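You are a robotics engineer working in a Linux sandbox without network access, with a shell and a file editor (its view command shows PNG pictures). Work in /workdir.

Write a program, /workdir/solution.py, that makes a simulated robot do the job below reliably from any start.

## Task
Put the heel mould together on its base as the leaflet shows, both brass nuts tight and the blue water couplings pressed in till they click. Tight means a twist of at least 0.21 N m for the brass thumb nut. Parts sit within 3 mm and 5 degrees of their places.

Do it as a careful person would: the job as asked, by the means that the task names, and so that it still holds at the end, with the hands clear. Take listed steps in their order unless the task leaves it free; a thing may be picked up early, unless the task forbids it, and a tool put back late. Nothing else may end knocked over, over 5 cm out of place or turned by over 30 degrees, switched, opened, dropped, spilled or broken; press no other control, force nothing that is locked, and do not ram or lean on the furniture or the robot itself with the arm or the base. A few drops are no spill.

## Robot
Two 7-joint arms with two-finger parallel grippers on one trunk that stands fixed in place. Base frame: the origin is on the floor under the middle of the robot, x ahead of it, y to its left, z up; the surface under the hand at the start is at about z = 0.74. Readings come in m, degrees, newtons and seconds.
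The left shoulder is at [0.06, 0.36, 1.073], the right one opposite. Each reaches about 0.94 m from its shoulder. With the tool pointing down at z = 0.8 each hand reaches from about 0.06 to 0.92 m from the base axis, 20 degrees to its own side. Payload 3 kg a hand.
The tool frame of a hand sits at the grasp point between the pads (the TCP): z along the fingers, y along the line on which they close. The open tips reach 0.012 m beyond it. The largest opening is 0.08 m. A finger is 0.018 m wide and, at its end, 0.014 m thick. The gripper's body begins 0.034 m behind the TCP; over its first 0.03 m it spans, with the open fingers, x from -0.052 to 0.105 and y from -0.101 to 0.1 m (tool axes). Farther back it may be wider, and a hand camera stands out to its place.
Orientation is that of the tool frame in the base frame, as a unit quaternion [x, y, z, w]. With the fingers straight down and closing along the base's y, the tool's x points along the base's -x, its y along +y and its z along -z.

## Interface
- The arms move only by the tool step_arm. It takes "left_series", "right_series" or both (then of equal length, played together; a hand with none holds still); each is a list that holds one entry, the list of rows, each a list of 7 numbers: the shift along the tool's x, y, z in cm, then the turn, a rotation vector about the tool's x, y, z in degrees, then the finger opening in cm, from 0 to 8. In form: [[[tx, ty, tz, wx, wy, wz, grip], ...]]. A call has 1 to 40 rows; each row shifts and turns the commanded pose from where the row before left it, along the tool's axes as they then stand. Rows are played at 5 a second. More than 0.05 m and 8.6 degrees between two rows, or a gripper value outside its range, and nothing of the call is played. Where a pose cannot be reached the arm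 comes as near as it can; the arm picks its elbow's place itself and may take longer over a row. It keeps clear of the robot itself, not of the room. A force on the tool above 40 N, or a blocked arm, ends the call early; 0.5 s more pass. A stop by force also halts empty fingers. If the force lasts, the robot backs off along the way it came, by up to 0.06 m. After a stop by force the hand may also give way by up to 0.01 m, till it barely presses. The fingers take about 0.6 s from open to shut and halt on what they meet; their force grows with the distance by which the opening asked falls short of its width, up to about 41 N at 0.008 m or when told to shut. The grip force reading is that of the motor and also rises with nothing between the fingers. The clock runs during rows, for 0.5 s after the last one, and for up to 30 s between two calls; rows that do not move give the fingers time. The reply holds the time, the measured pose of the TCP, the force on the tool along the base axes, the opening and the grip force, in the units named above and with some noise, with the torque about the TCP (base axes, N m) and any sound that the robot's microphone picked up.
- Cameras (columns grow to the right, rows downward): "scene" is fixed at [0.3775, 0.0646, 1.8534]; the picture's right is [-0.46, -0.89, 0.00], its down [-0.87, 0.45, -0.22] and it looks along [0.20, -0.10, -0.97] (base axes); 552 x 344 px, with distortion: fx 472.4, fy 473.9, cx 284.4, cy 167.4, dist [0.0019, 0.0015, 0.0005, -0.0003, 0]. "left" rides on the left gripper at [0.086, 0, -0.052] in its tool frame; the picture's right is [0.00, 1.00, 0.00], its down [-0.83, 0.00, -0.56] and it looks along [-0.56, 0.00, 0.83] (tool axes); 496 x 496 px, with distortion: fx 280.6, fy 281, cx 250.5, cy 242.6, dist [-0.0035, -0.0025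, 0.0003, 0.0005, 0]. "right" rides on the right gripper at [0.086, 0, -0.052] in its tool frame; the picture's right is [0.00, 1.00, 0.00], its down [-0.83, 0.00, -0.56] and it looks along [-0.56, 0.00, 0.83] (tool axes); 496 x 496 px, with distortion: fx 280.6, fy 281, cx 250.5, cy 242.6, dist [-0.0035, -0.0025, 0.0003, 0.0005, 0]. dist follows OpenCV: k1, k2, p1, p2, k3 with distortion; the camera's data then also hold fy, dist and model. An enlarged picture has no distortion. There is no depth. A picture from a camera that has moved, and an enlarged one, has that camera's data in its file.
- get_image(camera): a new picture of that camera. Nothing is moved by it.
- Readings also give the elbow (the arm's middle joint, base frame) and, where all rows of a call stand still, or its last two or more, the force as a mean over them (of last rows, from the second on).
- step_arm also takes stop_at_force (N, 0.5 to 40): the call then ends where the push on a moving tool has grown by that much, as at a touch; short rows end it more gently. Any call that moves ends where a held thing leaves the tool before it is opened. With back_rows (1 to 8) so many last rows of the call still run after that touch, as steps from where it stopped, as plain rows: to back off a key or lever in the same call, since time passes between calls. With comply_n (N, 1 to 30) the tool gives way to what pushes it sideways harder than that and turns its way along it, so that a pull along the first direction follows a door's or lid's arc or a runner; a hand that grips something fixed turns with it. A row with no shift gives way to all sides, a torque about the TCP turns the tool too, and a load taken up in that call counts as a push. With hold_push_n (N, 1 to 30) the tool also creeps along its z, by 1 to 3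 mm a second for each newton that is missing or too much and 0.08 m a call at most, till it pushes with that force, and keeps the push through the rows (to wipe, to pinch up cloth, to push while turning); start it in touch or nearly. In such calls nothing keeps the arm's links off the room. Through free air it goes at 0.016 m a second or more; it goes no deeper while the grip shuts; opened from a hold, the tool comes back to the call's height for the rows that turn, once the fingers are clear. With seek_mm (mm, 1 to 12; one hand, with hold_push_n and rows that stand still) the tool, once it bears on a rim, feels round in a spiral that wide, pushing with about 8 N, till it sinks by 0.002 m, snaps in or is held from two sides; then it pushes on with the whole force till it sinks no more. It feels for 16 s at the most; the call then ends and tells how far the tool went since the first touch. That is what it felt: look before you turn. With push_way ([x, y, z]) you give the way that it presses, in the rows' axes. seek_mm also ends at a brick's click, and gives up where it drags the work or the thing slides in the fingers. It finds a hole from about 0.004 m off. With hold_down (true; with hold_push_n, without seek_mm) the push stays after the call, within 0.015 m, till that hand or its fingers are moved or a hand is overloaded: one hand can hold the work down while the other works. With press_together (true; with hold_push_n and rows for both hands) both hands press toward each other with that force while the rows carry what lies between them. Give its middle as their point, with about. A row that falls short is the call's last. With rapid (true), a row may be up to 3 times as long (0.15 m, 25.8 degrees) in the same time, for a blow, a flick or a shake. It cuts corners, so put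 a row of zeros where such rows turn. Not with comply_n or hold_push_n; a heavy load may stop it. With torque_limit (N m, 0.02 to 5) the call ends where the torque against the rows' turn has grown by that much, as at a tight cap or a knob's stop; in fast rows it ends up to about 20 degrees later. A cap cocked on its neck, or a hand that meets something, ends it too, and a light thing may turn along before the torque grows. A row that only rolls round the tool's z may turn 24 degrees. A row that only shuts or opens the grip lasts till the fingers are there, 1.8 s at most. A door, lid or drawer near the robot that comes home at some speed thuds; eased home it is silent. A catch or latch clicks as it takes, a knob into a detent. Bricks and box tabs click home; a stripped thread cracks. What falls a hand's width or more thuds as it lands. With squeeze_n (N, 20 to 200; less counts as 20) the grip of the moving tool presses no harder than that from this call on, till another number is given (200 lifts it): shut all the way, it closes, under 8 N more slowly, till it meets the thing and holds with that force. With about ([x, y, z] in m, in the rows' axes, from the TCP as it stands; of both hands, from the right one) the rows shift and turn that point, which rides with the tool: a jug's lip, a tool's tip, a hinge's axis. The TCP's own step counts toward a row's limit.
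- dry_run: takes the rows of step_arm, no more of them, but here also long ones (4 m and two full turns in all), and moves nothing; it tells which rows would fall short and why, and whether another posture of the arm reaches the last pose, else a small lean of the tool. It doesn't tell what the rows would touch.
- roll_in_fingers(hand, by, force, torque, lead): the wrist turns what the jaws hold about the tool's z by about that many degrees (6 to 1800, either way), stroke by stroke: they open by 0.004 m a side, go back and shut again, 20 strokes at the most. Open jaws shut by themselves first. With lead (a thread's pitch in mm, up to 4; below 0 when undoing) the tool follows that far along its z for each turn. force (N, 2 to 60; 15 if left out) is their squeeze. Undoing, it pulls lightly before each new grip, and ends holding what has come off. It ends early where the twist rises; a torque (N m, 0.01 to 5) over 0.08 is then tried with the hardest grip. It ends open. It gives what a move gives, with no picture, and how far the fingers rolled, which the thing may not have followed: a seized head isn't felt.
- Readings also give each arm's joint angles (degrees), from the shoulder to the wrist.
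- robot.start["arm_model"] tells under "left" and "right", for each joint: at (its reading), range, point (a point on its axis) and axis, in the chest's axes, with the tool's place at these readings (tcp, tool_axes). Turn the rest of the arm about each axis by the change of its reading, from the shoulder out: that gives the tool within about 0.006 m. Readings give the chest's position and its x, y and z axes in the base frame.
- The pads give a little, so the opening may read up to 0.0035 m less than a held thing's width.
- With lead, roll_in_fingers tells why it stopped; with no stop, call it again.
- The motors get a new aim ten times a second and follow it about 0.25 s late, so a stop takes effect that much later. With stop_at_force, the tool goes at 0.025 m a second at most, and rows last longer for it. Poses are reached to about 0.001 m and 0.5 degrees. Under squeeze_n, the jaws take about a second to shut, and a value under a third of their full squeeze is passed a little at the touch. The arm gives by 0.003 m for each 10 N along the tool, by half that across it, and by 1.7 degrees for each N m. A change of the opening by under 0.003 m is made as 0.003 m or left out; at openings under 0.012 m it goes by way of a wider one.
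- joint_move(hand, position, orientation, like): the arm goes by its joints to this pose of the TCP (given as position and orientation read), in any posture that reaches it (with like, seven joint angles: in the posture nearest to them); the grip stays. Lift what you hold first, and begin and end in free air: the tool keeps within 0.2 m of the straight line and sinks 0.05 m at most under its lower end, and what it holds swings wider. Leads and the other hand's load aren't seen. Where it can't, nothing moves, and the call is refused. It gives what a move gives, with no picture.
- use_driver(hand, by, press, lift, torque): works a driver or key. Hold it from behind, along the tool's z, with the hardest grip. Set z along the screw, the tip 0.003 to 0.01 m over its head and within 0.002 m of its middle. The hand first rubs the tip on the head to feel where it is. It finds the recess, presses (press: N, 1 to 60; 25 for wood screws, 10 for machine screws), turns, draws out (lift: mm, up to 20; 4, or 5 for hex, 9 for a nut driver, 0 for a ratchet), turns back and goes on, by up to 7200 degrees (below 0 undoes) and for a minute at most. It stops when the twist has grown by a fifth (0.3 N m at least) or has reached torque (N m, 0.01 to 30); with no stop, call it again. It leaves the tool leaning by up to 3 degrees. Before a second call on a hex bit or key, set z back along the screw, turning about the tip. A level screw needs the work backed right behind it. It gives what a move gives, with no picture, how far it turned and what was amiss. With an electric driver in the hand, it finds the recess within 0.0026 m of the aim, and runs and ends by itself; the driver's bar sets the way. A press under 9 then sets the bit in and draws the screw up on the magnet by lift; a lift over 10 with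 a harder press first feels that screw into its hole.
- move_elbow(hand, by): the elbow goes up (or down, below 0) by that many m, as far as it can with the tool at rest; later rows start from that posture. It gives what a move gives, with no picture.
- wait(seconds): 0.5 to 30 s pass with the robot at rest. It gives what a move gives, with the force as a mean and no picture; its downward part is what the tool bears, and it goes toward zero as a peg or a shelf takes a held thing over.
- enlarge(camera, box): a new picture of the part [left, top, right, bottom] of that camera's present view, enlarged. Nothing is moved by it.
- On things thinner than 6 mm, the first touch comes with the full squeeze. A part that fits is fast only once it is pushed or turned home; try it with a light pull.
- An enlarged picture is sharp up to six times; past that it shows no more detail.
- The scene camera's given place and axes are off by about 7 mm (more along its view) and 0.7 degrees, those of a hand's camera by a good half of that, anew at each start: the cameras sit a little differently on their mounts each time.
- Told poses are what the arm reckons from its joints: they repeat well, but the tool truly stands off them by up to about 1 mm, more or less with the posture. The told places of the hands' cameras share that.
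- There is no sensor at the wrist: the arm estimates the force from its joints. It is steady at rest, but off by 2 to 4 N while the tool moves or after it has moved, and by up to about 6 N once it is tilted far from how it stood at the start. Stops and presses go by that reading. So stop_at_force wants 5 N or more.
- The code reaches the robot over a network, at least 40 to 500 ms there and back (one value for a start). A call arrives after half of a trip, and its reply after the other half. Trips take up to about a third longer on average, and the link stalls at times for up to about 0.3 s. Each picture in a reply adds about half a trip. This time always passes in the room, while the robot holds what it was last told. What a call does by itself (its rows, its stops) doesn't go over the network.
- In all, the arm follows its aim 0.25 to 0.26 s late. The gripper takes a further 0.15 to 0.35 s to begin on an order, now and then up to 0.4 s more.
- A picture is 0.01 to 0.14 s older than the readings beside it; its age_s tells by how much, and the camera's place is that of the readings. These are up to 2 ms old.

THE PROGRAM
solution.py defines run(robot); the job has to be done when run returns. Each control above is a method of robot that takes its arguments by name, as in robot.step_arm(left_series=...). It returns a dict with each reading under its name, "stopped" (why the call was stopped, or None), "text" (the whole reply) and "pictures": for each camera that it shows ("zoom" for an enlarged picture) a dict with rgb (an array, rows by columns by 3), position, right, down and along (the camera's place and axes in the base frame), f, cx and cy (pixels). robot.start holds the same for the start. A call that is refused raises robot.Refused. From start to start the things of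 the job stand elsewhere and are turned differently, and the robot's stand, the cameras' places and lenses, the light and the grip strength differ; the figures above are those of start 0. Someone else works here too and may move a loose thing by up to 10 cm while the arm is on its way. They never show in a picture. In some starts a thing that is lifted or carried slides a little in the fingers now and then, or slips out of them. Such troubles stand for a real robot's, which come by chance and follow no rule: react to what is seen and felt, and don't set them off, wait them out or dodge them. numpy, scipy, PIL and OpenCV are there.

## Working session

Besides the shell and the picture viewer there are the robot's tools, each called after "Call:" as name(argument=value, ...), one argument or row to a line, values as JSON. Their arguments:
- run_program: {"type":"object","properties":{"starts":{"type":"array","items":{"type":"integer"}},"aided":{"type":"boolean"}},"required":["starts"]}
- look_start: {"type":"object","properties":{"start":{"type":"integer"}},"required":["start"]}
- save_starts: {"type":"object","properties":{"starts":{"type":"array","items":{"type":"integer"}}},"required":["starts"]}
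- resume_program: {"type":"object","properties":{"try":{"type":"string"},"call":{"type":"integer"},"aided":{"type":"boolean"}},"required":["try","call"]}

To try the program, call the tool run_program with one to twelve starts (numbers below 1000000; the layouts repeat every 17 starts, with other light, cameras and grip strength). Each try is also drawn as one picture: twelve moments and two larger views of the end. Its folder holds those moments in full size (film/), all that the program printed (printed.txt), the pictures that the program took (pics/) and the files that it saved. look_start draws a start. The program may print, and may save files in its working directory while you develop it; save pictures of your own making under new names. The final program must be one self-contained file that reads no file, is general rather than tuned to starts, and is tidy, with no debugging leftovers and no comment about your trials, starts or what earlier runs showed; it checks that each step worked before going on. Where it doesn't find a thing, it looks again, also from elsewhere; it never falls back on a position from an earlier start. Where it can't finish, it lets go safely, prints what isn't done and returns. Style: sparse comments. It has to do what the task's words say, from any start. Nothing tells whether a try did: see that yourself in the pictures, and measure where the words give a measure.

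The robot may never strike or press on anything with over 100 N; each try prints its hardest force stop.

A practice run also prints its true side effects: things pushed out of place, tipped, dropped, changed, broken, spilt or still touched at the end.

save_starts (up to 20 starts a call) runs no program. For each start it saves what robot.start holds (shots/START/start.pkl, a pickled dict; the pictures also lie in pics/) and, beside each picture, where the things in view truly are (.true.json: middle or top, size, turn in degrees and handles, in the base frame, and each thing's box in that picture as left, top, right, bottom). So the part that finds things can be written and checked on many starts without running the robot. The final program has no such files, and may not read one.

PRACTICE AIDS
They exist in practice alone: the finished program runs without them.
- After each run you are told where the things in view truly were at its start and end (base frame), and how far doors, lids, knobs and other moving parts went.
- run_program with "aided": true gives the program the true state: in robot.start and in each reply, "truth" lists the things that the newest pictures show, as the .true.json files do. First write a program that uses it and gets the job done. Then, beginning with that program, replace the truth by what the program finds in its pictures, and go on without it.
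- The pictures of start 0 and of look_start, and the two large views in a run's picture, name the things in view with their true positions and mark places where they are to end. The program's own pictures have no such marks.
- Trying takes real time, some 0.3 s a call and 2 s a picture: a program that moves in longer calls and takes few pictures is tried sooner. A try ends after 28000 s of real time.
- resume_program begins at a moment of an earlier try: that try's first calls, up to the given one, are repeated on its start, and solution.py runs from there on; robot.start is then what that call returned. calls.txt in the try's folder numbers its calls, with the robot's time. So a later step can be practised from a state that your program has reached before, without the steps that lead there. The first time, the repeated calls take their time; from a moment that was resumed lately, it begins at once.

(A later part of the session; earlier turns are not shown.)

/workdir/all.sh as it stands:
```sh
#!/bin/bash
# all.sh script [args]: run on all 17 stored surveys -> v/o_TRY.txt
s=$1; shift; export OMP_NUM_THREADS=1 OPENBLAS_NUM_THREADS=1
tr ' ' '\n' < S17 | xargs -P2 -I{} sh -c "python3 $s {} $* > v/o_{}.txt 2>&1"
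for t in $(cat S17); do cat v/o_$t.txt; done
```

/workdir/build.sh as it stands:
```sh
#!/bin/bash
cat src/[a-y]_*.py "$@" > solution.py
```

```bash
cd /workdir && cat src/d_sight.py
```

```text
FLAT = (4, 4, 0.3, 0.1, 0.1, 6)
LOOSE = (3, 3, 3, 3, 3, 6)


class Relief:
    """A map of the heights of things, in cells of a millimetre."""
    LOW, SIZE = (0.1, -0.75), (1050, 1500)

    def __init__(self, things=(), clutter=None):
        self.map = np.zeros(self.SIZE, np.float32)
        pieces = [thing.pose(piece) for thing in things for piece in thing.shape.pieces]
        for piece in sorted(pieces, key=lambda p: p[:, 2].max()):
            cells = ((piece[:, :2] - self.LOW) / MM * 8)[:, ::-1].astype(np.int32)
            cv2.fillConvexPoly(self.map, cv2.convexHull(cells), float(piece[:, 2].max() - TABLE), shift=3)
        if clutter is not None:
            self.map = np.maximum(self.map, clutter)
        self.maps = {0: self.map}

    def cells(self, points):
        return tuple(np.clip((points[..., i] - (self.LOW[i] - MM / 2)) / MM, 0, self.SIZE[i] - 1).astype(np.int32) for i in (0, 1))

    def grown(self, margin):
        if margin not in self.maps:
            self.maps[margin] = cv2.dilate(self.map, disc(margin) if margin < 8 else np.ones((2 * margin + 1,) * 2, np.uint8))
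        return self.maps[margin]

    def gap(self, points, margin=0):
        """How high the points are over whatever lies within the margin (mm) of them."""
        return points[..., 2] - TABLE - self.grown(margin)[self.cells(points)]


Relief.BARE = Relief()


def disc(r):
    return (np.hypot(*np.mgrid[-r:r + 1, -r:r + 1]) <= r + 0.3).astype(np.uint8)


def shades(rgb):
    """Brightness, redness and blueness, as logarithms."""
    r, g, b = cv2.split(np.log(rgb.astype(np.float32) + 6))
    return g, r - g, b - g


def colour_cast(rgb):
    """How a camera tints its pictures, judged by the mat."""
    _, warm, cold = shades(rgb)
    mat = (warm < -0.12) & (cold > 0.05)
    return (np.median(warm[mat]) + 0.29, np.median(cold[mat]) - 0.21) if mat.mean() > 0.02 else (0.0, 0.0)


def materials(rgb, cast):
    """For each pixel, how well its colour suits each kind of stuff."""
    g, warm, cold = shades(rgb)
    warm, cold = warm - cast[0], cold - cast[1]
    hue, strength = np.degrees(np.arctan2(-cold, warm)), np.hypot(warm, cold)
    blue = ramp(cold + 0.45 * warm, 0.2, 0.3) * ramp(warm, -0.08, -0.18)
    mat = ramp(warm, -0.08, -0.15) * ramp(cold, 0.02, 0.08) * (1 - blue)
    grey = ramp(np.abs(warm), 0.16, 0.09) * ramp(np.abs(cold - 0.05), 0.32, 0.2)
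    usual = np.median(g[mat > 0.5]) if (mat > 0.5).sum() > 500 else np.log(90)
    dark = np.maximum(grey * ramp(g - usual, 0.35, 0.0), ramp(g - usual, -0.5, -0.8) * ramp(cold, -0.25, -0.1) * (1 - blue))
    mat *= ramp(g - usual, -1.15, -0.85)
    brass = ramp(hue, 56, 64) * ramp(hue, 140, 120) * ramp(strength, 0.12, 0.3)
    copper = ramp(hue, 54, 46) * ramp(hue, -10, 8) * ramp(strength, 0.1, 0.22)
    wood = ramp(hue, 38, 46) * ramp(hue, 72, 64) * ramp(strength, 0.12, 0.22)
    return (np.stack([mat, grey, dark, brass, copper, blue, wood]) * 255).astype(np.uint8)


class View:
    """A picture of a hand camera, with what is needed to match models to it. stuff and hand are maps of half its size."""
    LOG = 8000

    def __init__(self, picture, arm):
        self.arm, rgb = arm, picture['rgb'].astype(np.float32)
        axes = np.transpose([picture['right'], picture['down'], picture['along']])
        self.told = Pose(Rotation.from_matrix(axes).as_matrix(), picture['position'])
        self.f, self.centre = picture['f'], np.array([picture['cx'], picture['cy']])
        self.size = np.array(rgb.shape[1::-1])
        log = cv2.GaussianBlur(np.log(rgb + 14), (0, 0), 1.0)
        self.log = (log * self.LOG).astype(np.uint16)
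        gx, gy = cv2.Sobel(log, cv2.CV_32F, 1, 0) / 8, cv2.Sobel(log, cv2.CV_32F, 0, 1) / 8
        a, b = (gy * gy - gx * gx).sum(2), (-2 * gx * gy).sum(2)
        self.edge_way = (np.round(np.arctan2(b, a) * 128 / np.pi) % 256).astype(np.uint8)
        self.edge_strength = (255 * ramp(np.sqrt(np.hypot(a, b)), 0.02, 0.07)).astype(np.uint8)
        self.stuff = materials(cv2.resize(cv2.GaussianBlur(rgb, (0, 0), 0.6), (self.size + 1) // 2, interpolation=cv2.INTER_AREA), arm.cast)
        self.hand = np.full(self.stuff.shape[1:], 9, np.float32)
        for piece in hand_pieces(arm.width)[:5]:
            self.cover((arm.lens @ arm.mount).local(piece))

    def cover(self, piece):
        """Notes that a convex piece, given in the camera's frame, hides what lies behind it."""
        front = np.maximum(piece, (-9, -9, 0.02))
        pixels = self.centre + self.f * (front[:, None, :2] + corners((-1.5, -1.5), (1.5, 1.5)) * MM) / front[:, None, 2:]
        hull = cv2.convexHull((pixels / 2).reshape(-1, 2).astype(np.int32))
        self.hand = np.minimum(self.hand, cv2.fillConvexPoly(np.full_like(self.hand, 9), hull, float(front[:, 2].mean())))

    @property
    def camera(self):
        return self.told @ self.arm.mount

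    def pixel(self, points, camera=None):
        q = (camera or self.camera).local(points)
        return self.centre + self.f * q[..., :2] / np.maximum(q[..., 2:], 0.01)

    def find(self, points):
        """The points' rows and columns, and which of them are in the picture and not behind the fingers."""
        q = self.camera.local(points).astype(np.float32)
        scale = self.f / np.maximum(q[..., 2], 0.01)
        col, row = ((q[..., i] * scale + (self.centre[i] + 0.5)).astype(np.int32) for i in (0, 1))
        seen = (col > 3) & (row > 3) & (col < self.size[0] - 4) & (row < self.size[1] - 4)
        row, col = row * seen, col * seen
        return row, col, seen & (q[..., 2] < self.hand[row // 2, col // 2])

    @functools.lru_cache(12)
    def edges(self, slack):
        """For eight directions, how strong an edge runs that way within so many pixels."""
        maps, brush = [], disc(slack) if slack < 5 else np.ones((2 * slack - 1,) * 2, np.uint8)
        for way in range(0, 256, 32):
            share = (255 * ramp(np.cos((np.arange(256) - way) * np.pi / 128), 0.5, 0.85)).astype(np.uint8)
            maps.append(cv2.dilate(cv2.multiply(cv2.LUT(self.edge_way, share), self.edge_strength, scale=1 / 255), brush))
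        return np.stack(maps)


RAY = np.r_[0.5, 1, 1.7, 2.6, 4:30:2, 30:160:5] * MM


class Sight:
    """The edges and surface points of a thing that one view can show."""

    def __init__(self, shape, pose, view, relief=None, most=400):
        self.view, eye = view, view.camera.p

        def exposed(points):
            ray = points[:, None] + unit(pose.local(eye) - points)[:, None] * RAY[RAY < 2 * shape.radius + 0.002, None]
            ok = ~shape.inside(ray, 0.15 * MM).any(1)
            if relief is not None:
                world = pose(points)
                ok &= (relief.gap(world[:, None] + unit(eye - world)[:, None] * RAY[4:, None]) > -MM).all(1)
                ok &= view.find(world)[2]
            return ok
        points, tangents = shape.outline(pose.local(eye))
        keep = np.flatnonzero(exposed(points))
        self.share = max(1.0, len(keep) / most)
        keep = keep[(np.arange(min(most, len(keep))) * self.share).astype(int)]
        self.points, self.tangents = points[keep], tangents[keep]
        facing = (unit(pose.local(eye) - shape.skin) * shape.normals).sum(1)
        mirror = (shape.stuff <= GREY) & (shape.normals @ pose.R[2] < 0.6)
        keep = np.flatnonzero((facing > 0.35) & ~mirror)[:most // 2]
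        keep = keep[exposed(shape.skin[keep])]
        self.skin, self.stuff = shape.skin[keep], shape.stuff[keep]

    def match(self, pose, reach):
        """Searches across each edge: gives the points, the way across, how far off the edge lies and how clear it is."""
        points, along = pose(self.points), self.tangents @ pose.R.T
        rays = points - self.view.camera.p
        across, pixel = unit(np.cross(rays, along)), np.linalg.norm(rays, axis=1).mean() / self.view.f
        reach = max(reach, 1.8 * pixel)
        steps = np.arange(-int(reach / pixel) - 2, int(reach / pixel) + 3) * pixel
        profile = 0
        for aside in (-1.5, 0, 1.5):
            at = self.view.pixel((points + along * aside * pixel)[:, None] + across[:, None] * steps[:, None]).astype(np.float32)
            profile += cv2.remap(self.view.log, at[..., 0], at[..., 1], cv2.INTER_LINEAR, borderMode=cv2.BORDER_REPLICATE) / View.LOG
        slope = np.linalg.norm(profile[:, 2:] - profile[:, :-2], axis=2) / 6
        before, peak, after = slope[:, :-2], slope[:, 1:-1], slope[:, 2:]
        merit = np.minimum(peak, 0.1) * (peak > before) * (peak >= after) * np.exp(-(steps[2:-2] / reach) ** 2)
        best = np.arange(len(points)), merit.argmax(1)
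        bend = np.minimum((before - 2 * peak + after)[best], -1e-9)
        miss = steps[2:-2][best[1]] + pixel * np.clip((before - after)[best] / bend / 2, -0.5, 0.5)
        clear = ramp(peak[best], 0.012, 0.05) * (merit[best] > 0) * self.view.find(points)[2]
        return points, across, miss, clear


def sights(shape, pose, views, relief, most=400):
    near = [v for v in views if v.find(pose(shape.skin[:40]))[2].any() or shape.radius > 0.06]
    found = [Sight(shape, pose, view, relief, most) for view in near]
    return [s for s in found if len(s.points) >= 8]


def refine(shape, pose, views, relief, doubt, reaches=(2, 1.3, 0.8, 0.5), axes=np.eye(3)):
    """Pulls a pose onto the pictures' edges. doubt: how far off it may be, in mm along and degrees about the axes."""
    seen, pivot, moved = sights(shape, pose, views, relief), pose(shape.middle), np.zeros(6)
    frame = np.kron(np.eye(2), axes)
    prior = frame @ np.diag(1 / np.r_[np.multiply(doubt[:3], MM), np.radians(doubt[3:])] ** 2) @ frame.T
    for reach in reaches if seen else ():
        points, across, miss, clear = map(np.concatenate, zip(*(s.match(pose, reach * MM) for s in seen)))
        rows, step = np.c_[across, np.cross(points - pivot, across)], np.zeros(6)
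        for _ in range(4):
            weight = clear / (1 + ((miss - rows @ step) / (max(0.15, reach / 3) * MM)) ** 2) / (0.5 * MM) ** 2
            step = np.linalg.solve(rows.T * weight @ rows + prior, rows.T * weight @ miss - prior @ moved)
        pose, pivot, moved = pose.twisted(step, pivot), pivot + step[:3], moved + step
    return pose


class Verdict(collections.namedtuple('Verdict', 'edges colours weight')):
    @property
    def good(self):
        return self.edges > 0.42 and self.colours > 0.55


def judge(shape, pose, views, relief, slack=0.45):
    """The share of the edges and of the colours that the pictures bear out, and the weight of that evidence."""
    edges, colours, seen = [np.zeros(0)], [np.zeros(0)], sights(shape, pose, views, relief)
    for sight in seen:
        _, _, miss, clear = sight.match(pose, 2 * slack * MM)
        edges.append(clear * np.exp(-0.5 * (miss / (slack * MM)) ** 2))
        row, col, ok = sight.view.find(pose(sight.skin))
        colours.append(sight.view.stuff[sight.stuff, row // 2, col // 2][ok] / 255)
    edges, colours = np.concatenate(edges), np.concatenate(colours)
    edge, colour = edges.sum() / (len(edges) + 3), (colours.sum() + 1.5) / (len(colours) + 3)
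    length = len(edges) * shape.pitch / max(1, len(seen))
    return Verdict(edge, colour, (edge - 0.3 + 0.6 * (colour - 0.75)) * np.sqrt(length))


def scan(shape, pose, shifts, views, relief, most=48, slack=1.1):
    """A rough score of the pose under each of the shifts."""
    edges, colours = np.zeros((2, 2, len(shifts)))
    centre = pose.shifted(shifts.mean(0))
    for sight in sights(shape, centre, views, relief, most):
        view, points = sight.view, centre(sight.points)
        way = view.pixel(points + 1e-4 * sight.tangents @ pose.R.T) - view.pixel(points)
        bins = np.round(np.arctan2(way[:, 1], way[:, 0]) * 8 / np.pi).astype(int) % 8
        pixels = int(np.clip(round(slack * MM * view.f / np.linalg.norm(centre(shape.middle) - view.camera.p)), 1, 12))
        for total, points, maps, layer, size in ((edges, sight.points, view.edges(pixels), bins, 1),
                                                 (colours, sight.skin, view.stuff, sight.stuff, 2)):
            row, col, ok = view.find(pose(points) + shifts[:, None])
            total += (maps[layer, row // size, col // size] * ok).sum(1) / 255, ok.sum(1)
    return edges[0] / (edges[1] + most / 4) + 0.6 * (colours[0] + 1) / (colours[1] + 2)


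def square(reach, step, heights=(0,)):
    ticks = np.arange(-int(reach / step), int(reach / step) + 1) * step
    return grid(ticks, ticks, heights) * MM


def ranked(shape, poses, shifts, views, relief, most=48, slack=1.1):
    """Each pose under its best shift, with its score; the best first."""
    scores = [scan(shape, pose, shifts, views, relief, most, slack) for pose in poses]
    return sorted(((score.max(), pose.shifted(shifts[score.argmax()])) for score, pose in zip(scores, poses)), key=lambda pair: -pair[0])


def settle(shape, pose, views, relief, reach=6, turns=(0,), doubt=FLAT):
    """A search about a rough pose, then a fine fit."""
    poses = [pose.turned(turn(Z, degrees), pose(shape.middle)) for degrees in turns]
    best = ranked(shape, poses, square(reach, 1.5 if reach < 10 else 2), views, relief, 48 if shape.radius < 0.06 else 150)
    return refine(shape, best[0][1], views, relief, doubt)


def hunt(shape, rests, spot, views, relief, reach, floors=(0,), tilted=False):
    """Likely poses near a spot, found from coarse to fine. floors: how high over the table its lowest point may be, in mm."""
    grain, raised = 4 if tilted else 2, max(floors) > 0
    step, poses = np.degrees(2.25 * grain * MM / shape.radius), []
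    for rest in rests:
        slant = np.hypot(*rest[2, :2])
        span, apart = (360 if slant > 0.1 else shape.period, step) if shape.period else (360, step / max(slant, 0.01))
        poses += [shape.resting(turn(Z, yaw) @ rest, spot, TABLE) for yaw in np.arange(0, span, apart)]
    relief, found = Relief.BARE if raised else relief, []
    for score, pose in ranked(shape, poses, square(reach, grain, floors), views, relief, slack=0.55 * grain):
        if score > 0.7 and len(found) < 3 * grain - 2 and all(shape.apart(pose, other)[1] > 1.5 * step for other in found):
            found.append(pose)
    while grain > 1:
        grain, step, better = grain / 2, step / 3, []
        shifts = square(2 * grain, grain, np.arange(-2, 3) * grain if raised else (0,))
        for pose in found:
            axes = [Z] * bool(shape.period or abs(pose.R[2, 2]) < 0.99) + [X, Y] * tilted
            turns = [np.eye(3)] + [turn(axis, k * step) for axis in axes for k in (1, -1)]
            better += ranked(shape, [pose.turned(R, pose(shape.middle)) for R in turns], shifts, views, relief, slack=0.7 * grain)[:1]
        found = [pose for _, pose in sorted(better, key=lambda pair: -pair[0])[:int(2 * grain)]]
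    return found
```

```bash
cd /workdir && cat src/e_bench.py
```

```text
CELL = 2 * MM
COUNTS = {RACK: 2, PLATE: 1, PIN: 2, CAVITY: 4, LOCK: 2, SEAT: 2, PILLAR: 2, NUT: 2, SPRUE: 2, COUPLING: 2}
MAIN_STUFF = {CAVITY: GREY, SEAT: DARK, LOCK: BRASS, NUT: BRASS, SPRUE: COPPER, COUPLING: BLUE, PIN: DARK, PILLAR: GREY}


class Thing:
    def __init__(self, shape, pose):
        self.shape, self.pose, self.slot = shape, pose, None
        self.fast, self.done, self.high, self.tries = False, False, 0.0, 0

    @property
    def middle(self):
        return self.pose(self.shape.middle)

    @property
    def height(self):
        return height_of(self.shape, self.pose)


def height_of(shape, pose):
    """How high over the table its lowest point is, in mm."""
    return (pose(shape.hull)[:, 2].min() - TABLE) / MM


def laid(shape, R):
    """The attitudes in which a part can rest, each reached from this one by the shortest turn; the nearest first."""
    if shape.period:
        ups = [*np.eye(3), *-np.eye(3)]
    else:
        ups = [turn(Z, heading(R[2])) @ (np.hypot(*rest[2, :2]), 0, rest[2, 2]) for rest in shape.rests]
    return [swing(R @ up, Z) @ R for up in sorted(ups, key=lambda up: -up @ R[2])]


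def lies_flat(shape, pose):
    """Whether it rests on the table itself."""
    return height_of(shape, pose) < 1.5 and angle(laid(shape, pose.R)[0][2], pose.R[2]) < 2.5


def squared(shape, pose):
    """The pose put into the way of resting that it is close to, if there is one, and onto the table if it is that low."""
    axis = max(pose.R.T if shape.period else pose.R.T[2:], key=lambda a: abs(a[2]))
    if abs(axis[2]) > 0.99:
        pose = pose.turned(swing(axis * np.sign(axis[2]), Z), pose(shape.middle))
    return shape.resting(pose.R, pose(shape.middle), TABLE) if height_of(shape, pose) < 1.5 else pose


def best_fit(fits):
    return max(fits, key=lambda fit: fit[0].weight, default=(Verdict(0, 0, -9), None))


def cell_of(points):
    """Rows and columns in the maps made by from_above."""
    cells = np.clip(np.round((points[..., :2] - Relief.LOW) / CELL).astype(int), 0, np.array(Relief.SIZE) // 2 - 1)
    return cells[..., 0], cells[..., 1]


def from_above(views, layers, height):
    """The mean of the views' layers on a level plane, and how many views show each cell."""
    size = (Relief.SIZE[1] // 2, Relief.SIZE[0] // 2)
    total = np.zeros((*size[::-1], 2), np.float32)
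    for view, (layer, valid) in zip(views, layers):
        camera = view.camera
        lens = np.c_[view.f / 2 * np.eye(3)[:, :2], np.r_[(view.centre - 0.5) / 2, 1]]
        H = lens @ np.c_[camera.R[1] * CELL, camera.R[0] * CELL, camera.local(np.r_[Relief.LOW, TABLE + height * MM])]
        both = np.dstack([layer * valid / 255, valid]).astype(np.float32)
        total += cv2.warpPerspective(both, H, size, flags=cv2.WARP_INVERSE_MAP | cv2.INTER_LINEAR)
    return total[..., 0] / np.maximum(total[..., 1], 0.5), total[..., 1]


def tints(views, stuff):
    return [(view.stuff[stuff], view.hand > 1) for view in views]


def peaks(image, apart, least, most=30):
    """The places (in m) of the highest local maxima of a map made by from_above."""
    rows, cols = np.nonzero((image >= cv2.dilate(image, disc(apart))) & (image > least))
    found = []
    for i in np.argsort(-image[rows, cols]):
        place = Relief.LOW + CELL * np.array([rows[i], cols[i]])
        if len(found) < most and all(np.linalg.norm(place - other) > apart * CELL for other in found):
            found.append(place)
    return found


def slabs(views, stuff, width, length, height, yaws, most):
    """Rough poses of oblongs of one colour on the mat."""
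    tint, mat = from_above(views, tints(views, stuff), height)[0], from_above(views, tints(views, MAT), height)[0]
    half = int(np.hypot(width, length) / 4 + 12)
    cells = grid(range(-half, half + 1), range(-half, half + 1), [0]) * 2
    best, best_yaw = np.zeros((2, *tint.shape), np.float32)
    for yaw in yaws:
        out = (np.abs(cells @ turn(Z, yaw))[:, :2] - (width / 2, length / 2)).max(1).reshape(2 * half + 1, -1)
        inner, halo = (out < 0) / (out < 0).sum(), ((out > 2) & (out < 16)) / ((out > 2) & (out < 16)).sum()
        score = cv2.filter2D(tint - 0.3 * mat, -1, inner - halo)
        best_yaw[score > best], best = yaw, np.maximum(score, best)
    return [Pose(turn(Z, best_yaw[cell_of(p)]), (*p, TABLE)) for p in peaks(best, 30, 0.4, most)]


def calibrate(views, base):
    """Finds how each camera truly sits on its hand, from where the base appears in its pictures."""
    arms, bare = list({view.arm.side: view.arm for view in views}.values()), Relief()
    views = [v for v in views if v.find(base(BASE.points))[2].mean() > 0.3]
    spread = np.tile([3, 3, 7, 6, 6, 6, 0.6, 0.6, 0.6], len(arms))

    def unpack(x):
        own = dict(zip(arms, x[3:].reshape(-1, 9) * MM))
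        return (Pose(turn(Z, x[2]) @ first.R, first.p + (x[0] * MM, x[1] * MM, 0)),
                {arm: Pose().twisted(own[arm][:6], np.zeros(3)) for arm in arms}, {arm: own[arm][6:] for arm in arms})

    def misses(x):
        pose, mounts, bias = unpack(x)
        off = np.concatenate([((v.pixel(pose(marks) + bias[v.arm], v.told @ mounts[v.arm]) - seen) * scale).ravel()
                              for v, marks, seen, scale in sightings]) / 0.4
        return np.r_[np.sign(off) * np.sqrt(4 * np.log1p(off ** 2 / 4)), x[3:] / spread]

    first, x = base, np.zeros(3 + len(spread))
    for reach, turns, doubt in ((16, (-2, 0, 2), (4, 4, 3, 0.4, 0.4, 2)), (4.5, (0,), (2, 2, 1, 0.2, 0.2, 1)),
                                (0, (0,), (1, 1, 0.5, 0.1, 0.1, 0.3))):
        sightings = []
        for view in views:
            pose = settle(BASE, base, [view], bare, reach, turns, doubt)
            if judge(BASE, pose, [view], bare, 0.7).edges > 0.4:
                shown = BASE.points[view.find(pose(BASE.points))[2]]
                marks = shown.mean(0) + np.outer((-1, 1), Y * shown[:, 1].std())
                scale = np.linalg.norm(pose(marks[0]) - view.camera.p) / view.f / MM
                sightings.append((view, marks, view.pixel(pose(marks)), scale))
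        if min(sum(s[0].arm is arm for s in sightings) for arm in arms) < 4:
            raise Trouble('the base is not seen well enough to calibrate the cameras')
        x = least_squares(misses, x).x
        base, mounts, _ = unpack(x)
        for arm in arms:
            arm.mount = mounts[arm]
    note('calibrate', len(sightings), len(views), x[3:].round(1), np.abs(misses(x)[:4 * len(sightings)]).mean() * 0.4)
    return base


def silhouette(view, things, grow=2):
    mask = np.zeros(view.hand.shape, np.uint8)
    for thing in things:
        for piece in thing.shape.pieces:
            points = thing.pose(piece)
            if view.camera.local(points)[:, 2].min() > 0.01:
                cv2.fillConvexPoly(mask, cv2.convexHull((view.pixel(points) / 2).astype(np.int32)), 1)
    depth = (view.camera.p[2] - TABLE) / max(0.3, -view.camera.R[2, 2])
    return cv2.dilate(mask, disc(min(10, int(grow * MM * view.f / depth / 2) + 1))) > 0


def blends_in(thing, views, layers):
    """The share of a thing's surroundings that has its own colour."""
    around = [np.zeros(1)]
    for view, (layer, valid) in zip(views, layers):
        if view.find(thing.middle)[2]:
            around.append(layer[silhouette(view, [thing], 6) & ~silhouette(view, [thing], 2) & valid])
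    return np.concatenate(around).mean() / 255


def best_views(views, point, most):
    """Those that show the point largest, and not at their rim."""
    around = point + corners((-8, -8, 0), (8, 8, 0)) * MM
    shown = [v for v in views if v.find(around)[2].all()]
    return sorted(shown, key=lambda v: np.linalg.norm(point - v.camera.p) / v.f)[:most]


class Bench:
    """What is known to stand on the table."""

    def __init__(self, arms):
        self.arms, self.things, self.base = arms, [], None
        self.leads, self.hunches, self.mirages = [], [], []
        self.clutter = np.zeros(Relief.SIZE, np.float32)
        self.top = np.ones((Relief.SIZE[0] // 2, Relief.SIZE[1] // 2), np.uint8)

    def add(self, shape, pose):
        self.things.append(Thing(shape, pose))
        return self.things[-1]

    def all(self, shape):
        return [thing for thing in self.things if thing.shape is shape]

    def missing(self):
        return [shape for shape, count in COUNTS.items() if len(self.all(shape)) < count]

    def loose(self):
        return [t for t in self.things if t.slot is None and t.shape not in (BASE, LEAFLET, RACK)]

    def lose(self, thing):
        self.things.remove(thing)
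        self.leads.append(thing.middle)

    def riders(self, thing):
        """The loose parts that lie on it."""
        own = Relief([thing])
        return [t for t in self.loose() if t.height > thing.height + 2 and (own.map[own.cells(t.pose(t.shape.hull))] > 0).any()]

    def relief(self, *but, least=0.0):
        return Relief([thing for thing in self.things if thing not in but], np.maximum(self.clutter, least))

    def solids(self, *but):
        return Relief([thing for thing in self.things if thing not in but])

    def overlaps(self, shape, pose, *but):
        skin = pose(shape.skin[:200] - 1.4 * MM * shape.normals[:200])
        for thing in self.things:
            if thing not in but and np.linalg.norm(thing.middle - skin[0]) < thing.shape.radius + 2 * shape.radius:
                if thing.shape.inside(thing.pose.local(skin)).mean() > 0.04:
                    return True
        return False

    def find_large(self, shape, views, yaws):
        """Adds the racks or the plate."""
        (width, length, _), height = np.ptp(shape.hull, axis=0) / MM, shape.boxes[0][1][2] / MM
        relief, found = self.solids(), []
        for pose in slabs(views, shape.stuff[0] if shape is RACK else GREY, width, length, height, yaws, 6):
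            pose = settle(shape, pose, views, relief, 7, (-2, 0, 2))
            found.append((judge(shape, pose, views, relief, 0.7), pose))
        for verdict, pose in sorted(found, key=lambda f: -f[0].weight):
            if verdict.edges > 0.42 and len(self.all(shape)) < COUNTS[shape] and not self.overlaps(shape, pose):
                note('found', shape.name, pose.p.round(4), heading(pose.R[:, 0]), *verdict)
                self.add(shape, pose)

    def map_table(self, views):
        mat = from_above(views, tints(views, MAT), 0)[0] > 0.7
        _, labels, stats, _ = cv2.connectedComponentsWithStats(cv2.erode(mat.astype(np.uint8), disc(2)))
        rows, cols = np.nonzero(labels == 1 + stats[1:, cv2.CC_STAT_AREA].argmax())
        self.top = cv2.fillConvexPoly(np.zeros_like(self.top), cv2.convexHull(np.c_[cols, rows].astype(np.int32)), 1)

    def on_table(self, points, margin=0):
        return (cv2.erode(self.top, disc(margin // 2)) if margin else self.top)[cell_of(points)] > 0

    def map_clutter(self, views):
        """Whatever is not mat and not a known thing is taken to fill all the room that the pictures leave it."""
        layers = [(np.uint8(255) * (view.stuff[MAT] < 100), (view.hand > 1) & ~silhouette(view, self.things, 4)) for view in views]
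        clutter, standing = np.zeros(self.top.shape, np.float32), None
        for height in range(5, 80, 10):
            share, count = from_above(views, layers, height)
            filled = cv2.morphologyEx(((share > 0.8) & (count > 0.9) & (self.top > 0)).astype(np.uint8), cv2.MORPH_OPEN, disc(3))
            standing = cv2.dilate(filled, disc(8)) if standing is None else standing
            clutter[(filled & standing) > 0] = (height + 10) * MM
        self.clutter = cv2.resize(clutter, Relief.SIZE[::-1], interpolation=cv2.INTER_NEAREST)

    def plausible(self, shape, pose):
        middle = pose(shape.middle)
        x, y, _ = self.all(LEAFLET)[0].pose.local(middle)
        return (self.on_table(middle, 8) and height_of(shape, pose) > -2 and (x < 0.003 or abs(y) > 0.205)
                and min(np.linalg.norm(middle - arm.shoulder) for arm in self.arms) < 0.97
                and sum(other is shape and np.linalg.norm(middle - place) < 0.015 for other, place in self.mirages) < 2)

    def identify(self, shape, spot, views, relief, rests, floors=(0,), reach=12, tilted=False):
        """The pose of a part near the spot that the pictures bear out best, with their verdict."""
        views, fits = best_views(views, np.r_[spot[:2], TABLE + 0.015 + np.mean(floors) * MM], 4), []
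        for pose in hunt(shape, rests, spot, views[:3], relief, reach * max(1, shape.radius / 0.025), floors, tilted) if views else ():
            raised = tilted or height_of(shape, pose) > 2
            pose = refine(shape, pose, views, relief, LOOSE if raised else FLAT)
            if self.plausible(shape, pose) and not self.overlaps(shape, pose):
                verdict, odd = judge(shape, pose, views, relief, 0.6), abs(pose.R[2, 2] - shape.rests[0][2, 2]) > 0.1
                fits.append((verdict._replace(weight=verdict.weight - 0.5 * (int(odd) + raised + tilted)), pose))
        return best_fit(fits)

    def examine(self, shape, spot, views, relief, depth, reach=12):
        """The best fit near a spot. Depth 0 tries the usual way of lying first, 1 all flat ways, 2 tilted ones too."""
        fits = [self.identify(shape, spot, views, relief, shape.rests if depth else shape.rests[:1], reach=reach)]
        if not depth and fits[0][0].weight > 0:
            fits.append(self.identify(shape, fits[0][1](shape.middle), views, relief, shape.rests[1:], reach=8))
        under = -relief.gap(np.r_[spot[:2], TABLE] + square(reach + (depth == 2) * shape.radius / MM / 2, 4)) / MM
        under = np.where(under < 100, under, 0)
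        low, high = max(0, min(under.min(), under.max() - 30)), under.max()
        if high > 3 and (depth or fits[0][0].weight > 0):
            floors = np.arange(high, max(low, high - 33, 2), -3)
            fits.append(self.identify(shape, spot, views, relief, shape.rests, np.union1d(floors, np.round(under)), reach))
        if depth == 2 and high > 3 and best_fit(fits)[0].edges < 0.7:
            floors = np.arange(max(0, low - 14), high + 4, 4)
            fits.append(self.identify(shape, spot, views, relief, shape.tilts, floors, reach, True))
        return best_fit(fits)

    def refit(self, thing, views):
        """A known thing's pose in new views, with their verdict; where they are in doubt, other ways of lying are tried too."""
        shape, old, relief = thing.shape, squared(thing.shape, thing.pose), self.solids(thing)
        doubt = FLAT if shape is PLATE or lies_flat(shape, old) else LOOSE if len(views) > 1 else (2, 2, 1, 1, 1, 4)
        pose = settle(shape, old, views, relief, 5, doubt=doubt)
        verdict = judge(shape, pose, views, relief, 0.6)
        if shape is not PLATE and (verdict.edges < 0.78 or old.R[2, 2] < 0.9):
            self.things.remove(thing)
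            if len(views) > 1:
                other = self.examine(shape, thing.middle, views, relief, 1 + (verdict.edges < 0.65))
            else:
                other = self.identify(shape, thing.middle, views, relief, shape.rests, (max(0, thing.height),))
            self.things.append(thing)
            if other[0].edges > verdict.edges + 0.05:
                return other
        return verdict, pose

    def review(self, views):
        """Forgets the things that the views show to be gone."""
        for thing in [thing for thing in self.things if thing.shape not in (BASE, LEAFLET)]:
            shape, relief, edges = thing.shape, self.solids(thing), []
            for view in best_views(views, thing.middle, 3):
                shown = sum(len(s.points) for s in sights(shape, thing.pose, [view], relief))
                if shown > max(20, 0.25 * len(shape.points)) and np.linalg.norm(thing.middle - view.camera.p) < 0.42:
                    edges.append(judge(shape, settle(shape, thing.pose, [view], relief, 3), [view], relief, 0.7).edges)
            note('  review', thing.shape.name, np.round(edges, 2)) if edges and max(edges) < 0.6 else 0
            if edges and max(edges) < 0.42 and (len(edges) > 1 or not thing.slot):
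                note('gone', thing.shape.name, thing.middle.round(3))
                self.lose(thing)

    def seating(self, thing, views):
        """The pose of a part that should be in its slot, but may sit high or aside; with the share of its edges seen."""
        shape, relief, fits = thing.shape, self.solids(thing), []
        for shifts, doubt in ((np.zeros((1, 3)), (0.5, 0.5, 1)), (square(0, 1, range(28)), (0.4, 0.4, 3)), (square(12, 1.5), (3, 3, 0.4))):
            start = thing.pose.shifted(shifts[scan(shape, thing.pose, shifts, views, relief, 100).argmax()])
            pose = refine(shape, start, views, relief, (*doubt, 1, 1, 1))
            fits.append((judge(shape, pose, views, relief).edges - 0.04 * len(fits), pose))
        shot(views[-1], [(shape, max(fits, key=lambda fit: fit[0])[1])], 'seat')
        note('  seated', np.round([f[0] for f in fits], 2), ((max(fits, key=lambda fit: fit[0])[1](shape.middle) - thing.middle) / MM).round(1), thing.fast)
        return max(fits, key=lambda fit: fit[0])

    def place_of(self, slot):
        return self.all(slot.host)[0].pose @ slot.local

    def find_in_socket(self, shape, place, views, least):
        """Adds a part that stands in a hole, even askew or not all the way down."""
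        views, relief, pivot = best_views(views, place(shape.middle), 4), self.solids(), place.p + 0.01 * Z
        poses = [place] + [place.turned(turn(level(way), lean), pivot) for lean in (4, 8, 12) for way in range(0, 360, 240 // lean)]
        fits = []
        for rough in [place] + [pose for _, pose in ranked(shape, poses, square(1.5, 1.5, range(0, 16, 2)), views, relief)[:3]]:
            pose = refine(shape, rough, views, relief, (1, 1, 2, 1.5, 1.5, 1))
            verdict = judge(shape, pose, views, relief, 0.7)
            if self.plausible(shape, pose) and not self.overlaps(shape, pose, *self.all(RACK)) and verdict.weight > 2.2:
                fits.append((verdict._replace(weight=verdict.edges - 0.1 * (rough is not place)), pose))
        verdict, pose = best_fit(fits)
        note('  socket', shape.name, place.p.round(3), pose and angle(pose.R[:, 2], Z), pose and (pose.p[2] - place.p[2]) / MM, *verdict)
        if verdict.edges > least:
            self.add(shape, pose)

    def find(self, views):
        """Adds missing things that the views show: on the mat first, then on top of other things."""
        for shape, step in ((RACK, 5), (PLATE, 2.5)):
            if shape in self.missing() and views:
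                self.find_large(shape, views, np.arange(0, 180, step))
        for rack, end in itertools.product(self.all(RACK), (-1, 1)):
            place = rack.pose @ Pose(p=(0, end * 0.06, 0.004))
            if PILLAR in self.missing() and not self.overlaps(PILLAR, place, rack):
                self.find_in_socket(PILLAR, place, views, 0.45)
        for depth, shape in itertools.product((0, 1), MAIN_STUFF):
            if shape in self.missing() and views:
                self.find_kind(shape, views, depth)

    def find_kind(self, shape, views, depth, spots=None):
        """Fits a kind of part at the spots, or else where its colour shows; what comes close is kept as a hunch."""
        stuff, relief = MAIN_STUFF[shape], self.solids()
        hiding = [t for t in self.things if not depth or t.shape is LEAFLET or (t.shape.stuff == stuff).mean() > 0.5]
        masks = [silhouette(view, hiding) for view in views]
        layers = [(view.stuff[stuff] * ~mask, (view.hand > 1) & ~mask) for view, mask in zip(views, masks)]
        tall, size = np.ptp(shape.hull[:, 2]) / MM, min(shape.radius, 0.03) / CELL
        heights = range(8, 130, 12) if depth else (12,) if shape is PILLAR else (0.9 * tall, 0.5 * tall)
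        maps = (from_above(views, layers, height)[0] for height in heights)
        blobs = np.max([cv2.GaussianBlur(t, (0, 0), size / 3) - cv2.GaussianBlur(t, (0, 0), size * 1.2) * 1.5 for t in maps], 0)
        if spots is None:
            spots = peaks(blobs * self.top, max(5, int(size / 2)), 0.12, 3 + 3 * (COUNTS[shape] - len(self.all(shape))))
        fits = [(*self.examine(shape, spot, views, relief, depth, 12 + 4 * depth), spot) for spot in spots]
        for verdict, pose, spot in sorted(fits, key=lambda fit: -fit[0].weight):
            blend = 0.3 if pose is None else blends_in(Thing(shape, pose), views, layers)
            good = verdict.good and verdict.weight > (3.5, 2.2, 3)[depth] and (blend < 0.35 or verdict.edges > 0.7)
            if pose is not None: note('found' if good else '  no', shape.name, pose(shape.middle).round(4), int(angle(pose.R[:, 2], Z)), *verdict, blend, depth)
            if good and shape in self.missing() and not self.overlaps(shape, pose):
                self.add(shape, pose)
            elif depth < 2 and (pose is None or not self.overlaps(shape, pose)):
                point = pose(shape.middle) if verdict.weight > 0.8 else np.r_[spot, TABLE + 0.012 - relief.gap(np.r_[spot, TABLE])]
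                self.hunches.append((max(verdict.weight, 0) + 3 * blobs[cell_of(spot)] - 3 * blend, shape, point))
```

```bash
cd /workdir && pkill -f all.sh; pkill -f xargs; pkill -f sim2.py; grep -l FAIL v/o_*.txt; cat v/o_024_start70.txt | cut -c1-170 | head -16; cat sim.py | head -50; ./build.sh && python3 -c "import solution" && time ./all.sh sim.py > v/all1.txt; wc -l v/all1.txt
```

```text
v/o_024_start70.txt
--- L 2
seat core rest 1 [ 0.14 -0.07] ok 4 18s
      seat core [0.872 0.033] 180 > ([0.44, -0.06], 180) l 75.1 yaw -180 lean 35 z 19.0 op55 > yaw 0 lean 35 z 19.0 2s
      seat core [ 0.444 -0.064] 180 > ([0.45, -0.06], 90) r 57.3 yaw 135 lean -30 z 16.2 op55 > yaw 0 lean 60 z 28.9 5s
      seat core [ 0.444 -0.064] 90 > ([0.45, -0.07], 14) r 5.6 yaw 0 lean -8 z 31.7 op55 > yaw -19 lean 51 z 21.8 11s
      seat core [ 0.444 -0.064] 14 > t -32 mm l 1.5 yaw 151 lean 0 z 24.0 op55 > yaw 35 lean -4 z 86.3 0s
sprue bush rest 1 [ 0.12 -0.03] ok 4 28s
      sprue bush [0.858 0.072] 180 > ([0.44, 0.15], 180) l 73.3 yaw -180 lean 20 z 15.8 op29 > yaw 0 lean 20 z 15.8 11s
      sprue bush [0.442 0.146] 180 > ([0.46, -0.06], 90) l 13.0 yaw -180 lean -20 z 15.8 op29 > yaw 0 lean 50 z 16.5 10s
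      sprue bush [ 0.444 -0.064] 90 > ([0.44, -0.07], 15) r 8.2 yaw -180 lean 50 z 17.1 op29 > yaw 119 lean -35 z 25.4 6s
      sprue bush [ 0.444 -0.064] 15 > t +32 mm l 1.3 yaw -45 lean 0 z 33.4 op29 > yaw 55 lean 0 z 108.9 1s
Retrying: no grip is found on the sprue bush
sprue bush rest 2 [ 0.1  -0.11] FAIL SEARCH sprue bush[array([ 0.83 0 1s
done
exec(open('off.py').read())
def mock(job,quiet=False):
    W=job.bench; K=job.worker; lost=[]; T=[time.time()]; _lose=W.lose; job.n=0; job.log=[]
    def lose(t): lost.append(t); _lose(t)
    W.lose=lose
    def dt(): a=time.time()-T[0]; T[0]=time.time(); return f'{a:.0f}s'
    def transfer(m):
        t,g=m.thing,m.goal; job.n+=1
        line=f"{t.shape.name} {t.middle.round(3)[:2]} {int(angle(t.pose.R[:,2],Z))} > {g.slot.name[-8:] if g.slot else (g.pose.p.round(2)[:2].tolist(),int(angle(g.settled.R[:,2],Z)))} {m.arm.side[0]} {m.cost:.1f} {desc(m.grasp)} op{m.opening*1e3:.0f} > {desc(g.pose@m.held.inv())} {dt()}"
        job.log.append(line)
        if not quiet and (g.slot is None and t.shape is not PLATE and m.cost>4 or m.cost>5): print(line)
        t.pose,t.slot,t.done=g.settled,g.slot,g.slot is not None
        if job.n>40: raise Halt('loop')
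    def pull(pl,u):
        B=W.base.pose; job.n+=1
        q=B.inv()@PLATE.nearest(pl.pose,B); al=B.local(u.start.p)[1]-q.p[1]
        if abs(al)<u.opening/2-.005: q=Pose(np.eye(3),(0.095,q.p[1],0))
        else:
            dd=np.linalg.norm(u.start.p-u.end.p)-.005; lever=.143+abs(al)-u.opening/2-.007
            q=q.turned(turn(Z,np.sign(al)*np.degrees(dd/lever)),q((0,-np.sign(al)*.143,0)))
        pl.pose=B@q
    def search(shape): raise Halt('SEARCH '+shape.name+str([t.middle.round(3) for t in lost]))
    K.transfer,K.pull,job.search=transfer,pull,search
    globals()['checkpoint']=lambda j:None
    return job
if __name__=='__main__':
    job=mock(ck(sys.argv[1]+'/ck_0.0.pkl')); t=time.time(); print('--- L',int(sys.argv[1].split('start')[1])%17)
    try: job.assemble(); print('OK',job.n,f'{time.time()-t:.0f}s plate',[l[12:60] for l in job.log if l.startswith('cover')][0])
    except Halt as t: print('FAIL',t)
89 v/all1.txt
real	2m38.603s
user	4m57.901s
sys	0m6.124s
```

```bash
cd /workdir && cut -c1-150 v/all1.txt
```

```text
--- L 0
water coupling [ 0.734 -0.309] 90 > ([0.45, 0.02], 90) r 5.7 yaw 95 lean 0 z 17.9 op43 > yaw 5 lean -0 z 17.9 1s
water coupling [0.508 0.162] 90 > ([0.45, -0.02], 90) l 5.0 yaw -37 lean 8 z 17.9 op43 > yaw -7 lean 8 z 17.9 2s
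OK 27 22s plate [0.73  0.012] 0 > ([0.32, -0.24], 0) l 4.4 yaw -
--- L 1
cavity block [ 0.904 -0.254] 0 > ([0.47, -0.01], 0) r 4.8 yaw 6 lean -20 z 25.9 op37 > yaw 126 lean -20 z 25.9 1s
water coupling [0.396 0.15 ] 90 > t -64 mm l 5.1 yaw 1 lean 30 z 16.4 op24 > yaw -120 lean -60 z 118.5 0s
OK 26 18s plate [0.78  0.101] 0 > ([0.4, -0.26], 0) l 5.0 yaw -9
--- L 2
cover plate [0.849 0.082] 0 > ([0.44, 0.29], 0) l 8.1 yaw -77 lean -25 z 16.5 op59 > yaw -122 lean -25 z 16.5 1s
water coupling [0.544 0.043] 89 > t -64 mm r 5.2 yaw 85 lean 35 z 16.3 op24 > yaw 105 lean -55 z 116.7 0s
water coupling [0.575 0.226] 90 > t +64 mm l 6.6 yaw -140 lean 35 z 16.3 op24 > yaw -105 lean -55 z 116.7 0s
OK 22 13s plate [0.849 0.082] 0 > ([0.44, 0.29], 0) l 8.1 yaw -7
--- L 3
cover plate [0.78  0.007] 0 > ([0.42, -0.39], 0) r 6.7 yaw -90 lean 25 z 16.5 op59 > yaw 45 lean 25 z 16.5 2s
water coupling [ 0.764 -0.203] 89 > ([0.5, -0.01], 90) r 4.8 yaw 98 lean 0 z 17.9 op43 > yaw -7 lean 0 z 17.9 1s
OK 25 15s plate [0.78  0.007] 0 > ([0.42, -0.39], 0) r 6.7 yaw -
--- L 4
cover plate [0.78  0.101] 0 > ([0.39, 0.26], 0) l 6.0 yaw -90 lean 0 z 13.8 op59 > yaw 45 lean 0 z 13.8 1s
locking block [ 0.578 -0.281] 0 > t -69 mm r 5.5 yaw 62 lean 25 z 48.4 op61 > yaw 90 lean 25 z 68.4 0s
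water coupling [ 0.593 -0.06 ] 90 > t -64 mm r 5.8 yaw 155 lean 35 z 16.3 op24 > yaw 120 lean -55 z 116.7 0s
water coupling [ 0.398 -0.238] 89 > t +64 mm l 6.2 yaw 179 lean 35 z 16.3 op24 > yaw -120 lean -55 z 116.7 0s
OK 24 15s plate [0.78  0.101] 0 > ([0.39, 0.26], 0) l 6.0 yaw -9
--- L 5
cover plate [ 0.73  -0.115] 0 > ([0.36, 0.15], 0) r 5.4 yaw 90 lean 0 z 16.8 op59 > yaw -165 lean 0 z 16.8 1s
water coupling [0.795 0.199] 89 > t +64 mm l 5.6 yaw 124 lean 35 z 16.3 op24 > yaw -120 lean -55 z 116.7 0s
water coupling [ 0.776 -0.489] 89 > ([0.44, 0.02], 89) r 6.8 yaw 37 lean 15 z 17.8 op43 > yaw 22 lean 15 z 17.8 1s
water coupling [0.45 0.  ] 89 > t -64 mm r 5.4 yaw -68 lean 35 z 16.3 op24 > yaw 120 lean -55 z 116.7 0s
OK 23 15s plate [ 0.73  -0.115] 0 > ([0.36, 0.15], 0) r 5.4 yaw 
--- L 6
cover plate [ 0.801 -0.054] 0 > ([0.4, -0.12], 0) r 7.6 yaw 89 lean -8 z 19.8 op59 > yaw 134 lean -8 z 19.8 0s
water coupling [ 0.625 -0.121] 89 > ([0.45, -0.02], 89) l 12.1 yaw 8 lean -20 z 15.7 op36 > yaw -142 lean -20 z 15.7 1s
OK 21 11s plate [ 0.801 -0.054] 0 > ([0.4, -0.12], 0) r 7.6 yaw 
--- L 7
cover plate [ 0.743 -0.174] 0 > ([0.29, -0.12], 0) r 8.0 yaw -101 lean 25 z 18.0 op59 > yaw 94 lean 25 z 18.0 1s
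cavity block [ 0.906 -0.437] 0 > ([0.48, -0.05], 0) r 9.7 yaw 18 lean -25 z 37.8 op60 > yaw 119 lean -25 z 37.8 1s
locking block [0.893 0.144] 0 > ([0.48, -0.05], 0) l 10.2 yaw -30 lean -25 z 39.4 op47 > yaw -116 lean -25 z 39.4 3s
thumb nut [ 0.458 -0.523] 0 > ([0.44, -0.09], 0) r 5.6 yaw 90 lean 40 z 21.3 op37 > yaw 0 lean 40 z 21.3 2s
water coupling [0.765 0.096] 89 > ([0.43, 0.0], 89) l 4.6 yaw -15 lean 0 z 18.4 op24 > yaw -0 lean 0 z 18.4 1s
water coupling [ 0.66  -0.406] 89 > ([0.43, 0.0], 89) r 7.7 yaw -16 lean 0 z 18.4 op24 > yaw -1 lean 0 z 18.4 1s
OK 28 25s plate [ 0.743 -0.174] 0 > ([0.29, -0.12], 0) r 8.0 yaw
--- L 8
cover plate [ 0.73  -0.066] 0 > ([0.51, -0.24], 0) r 6.5 yaw 90 lean 0 z 16.8 op59 > yaw 75 lean 0 z 16.8 1s
water coupling [0.599 0.251] 89 > ([0.45, 0.02], 89) l 4.9 yaw -55 lean 8 z 14.9 op43 > yaw -10 lean 8 z 14.9 3s
water coupling [ 0.678 -0.39 ] 89 > ([0.45, -0.02], 90) r 5.2 yaw 54 lean 15 z 17.8 op43 > yaw -6 lean 15 z 17.8 1s
OK 26 21s plate [ 0.73  -0.066] 0 > ([0.51, -0.24], 0) r 6.5 yaw
--- L 9
cavity block [ 0.916 -0.326] 0 > t -47 mm r 6.2 yaw -141 lean 40 z 56.8 op61 > yaw 90 lean 40 z 76.8 0s
water coupling [0.746 0.297] 89 > ([0.45, -0.02], 89) l 4.6 yaw 57 lean 0 z 17.9 op43 > yaw -3 lean 0 z 17.9 2s
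water coupling [ 0.8   -0.109] 90 > ([0.45, 0.02], 89) r 8.0 yaw 33 lean -25 z 17.6 op43 > yaw 168 lean -25 z 17.6 1s
OK 25 17s plate [ 0.73  -0.043] 0 > ([0.34, 0.2], 0) r 3.6 yaw 9
--- L 10
cover plate [ 0.73 -0.02] 0 > ([0.46, -0.33], 0) r 6.2 yaw 90 lean 8 z 15.3 op59 > yaw 45 lean 8 z 15.3 1s
water coupling [0.863 0.22 ] 89 > ([0.44, -0.01], 89) l 6.9 yaw -73 lean -20 z 16.7 op24 > yaw -133 lean -20 z 16.7 2s
OK 24 14s plate [ 0.73 -0.02] 0 > ([0.46, -0.33], 0) r 6.2 yaw 9
--- L 11
water coupling [0.693 0.098] 89 > ([0.38, 0.01], 89) l 7.2 yaw -166 lean -8 z 15.9 op36 > yaw 149 lean -8 z 15.9 1s
cover plate [ 0.73  -0.049] 0 > ([0.35, 0.2], 0) r 5.5 yaw 90 lean 0 z 15.3 op59 > yaw 45 lean 0 z 15.3 1s
cavity block [ 0.715 -0.243] 0 > t -47 mm r 5.2 yaw 171 lean 15 z 42.4 op61 > yaw 90 lean 15 z 62.4 0s
water coupling [0.36  0.008] 89 > t -64 mm l 6.4 yaw -166 lean 35 z 16.3 op24 > yaw -135 lean -55 z 116.7 0s
water coupling [ 0.666 -0.412] 89 > ([0.47, -0.01], 89) r 6.7 yaw 76 lean 25 z 16.6 op24 > yaw -29 lean 25 z 16.6 1s
water coupling [0.45 0.  ] 89 > t +64 mm r 5.2 yaw 151 lean 35 z 16.3 op24 > yaw 120 lean -55 z 116.7 0s
OK 24 15s plate [ 0.73  -0.049] 0 > ([0.35, 0.2], 0) r 5.5 yaw 9
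--- L 12
locking block [ 0.885 -0.34 ] 0 > ([0.37, 0.05], 0) r 8.9 yaw 16 lean -20 z 41.0 op47 > yaw 147 lean -20 z 41.0 2s
water coupling [ 0.524 -0.409] 89 > ([0.45, 0.02], 89) r 5.9 yaw 99 lean 15 z 17.8 op43 > yaw -6 lean 15 z 17.8 1s
water coupling [ 0.803 -0.042] 90 > ([0.44, 0.02], 89) r 7.8 yaw 21 lean -20 z 17.7 op43 > yaw -159 lean -20 z 17.7 1s
water coupling [0.45 0.  ] 89 > t -64 mm r 5.5 yaw -69 lean 35 z 16.3 op24 > yaw 120 lean -55 z 116.7 0s
OK 25 15s plate [ 0.73  -0.045] 0 > ([0.36, 0.2], 0) r 2.5 yaw 9
--- L 13
cover plate [0.739 0.106] 0 > ([0.3, 0.01], 0) l 8.4 yaw 96 lean 8 z 19.8 op59 > yaw -84 lean 8 z 19.8 0s
sprue bush [ 0.522 -0.065] 179 > ([0.46, 0.01], 90) l 9.4 yaw -135 lean 43 z 16.6 op29 > yaw -135 lean -33 z 16.7 5s
water coupling [0.444 0.217] 89 > ([0.45, 0.02], 90) l 5.4 yaw -62 lean 15 z 17.8 op43 > yaw -2 lean 15 z 17.8 4s
water coupling [ 0.834 -0.268] 89 > ([0.43, 0.0], 89) r 5.5 yaw 57 lean 0 z 18.4 op24 > yaw -3 lean 0 z 18.4 1s
OK 24 22s plate [0.739 0.106] 0 > ([0.3, 0.01], 0) l 8.4 yaw 96 
--- L 14
locking block [0.838 0.359] 0 > t -69 mm l 6.9 yaw 167 lean -8 z 44.1 op61 > yaw -90 lean -8 z 64.1 0s
water coupling [0.58 0.33] 90 > t -64 mm l 6.7 yaw -108 lean 30 z 16.4 op24 > yaw -120 lean -60 z 116.5 0s
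OK 23 12s plate [0.73  0.105] 0 > ([0.35, -0.3], 0) l 4.4 yaw -9
--- L 15
locking block [ 0.895 -0.328] 0 > t -69 mm r 5.6 yaw 56 lean -20 z 38.0 op61 > yaw 90 lean -20 z 58.0 0s
water coupling [0.495 0.289] 89 > ([0.38, 0.05], 90) l 5.8 yaw 23 lean 15 z 17.8 op43 > yaw -7 lean 15 z 17.8 3s
water coupling [ 0.472 -0.036] 180 > ([0.45, 0.02], 90) r 7.9 yaw 135 lean -20 z 20.6 op24 > yaw 90 lean 50 z 16.2 17s
OK 26 34s plate [ 0.73  -0.045] 0 > ([0.35, 0.18], 0) r 4.6 yaw 
--- L 16
water coupling [0.745 0.104] 89 > ([0.4, -0.2], 89) l 6.5 yaw -174 lean 0 z 17.4 op40 > yaw -9 lean -0 z 17.4 1s
locking block [ 0.651 -0.288] 0 > ([0.55, -0.07], 0) r 4.8 yaw 62 lean 35 z 39.1 op61 > yaw 2 lean 35 z 39.1 1s
water coupling [ 0.629 -0.146] 89 > ([0.48, -0.03], 89) r 4.8 yaw 29 lean 0 z 18.4 op24 > yaw -1 lean 0 z 18.4 1s
OK 24 14s plate [0.78  0.065] 0 > ([0.34, 0.09], 0) l 4.9 yaw 90
```

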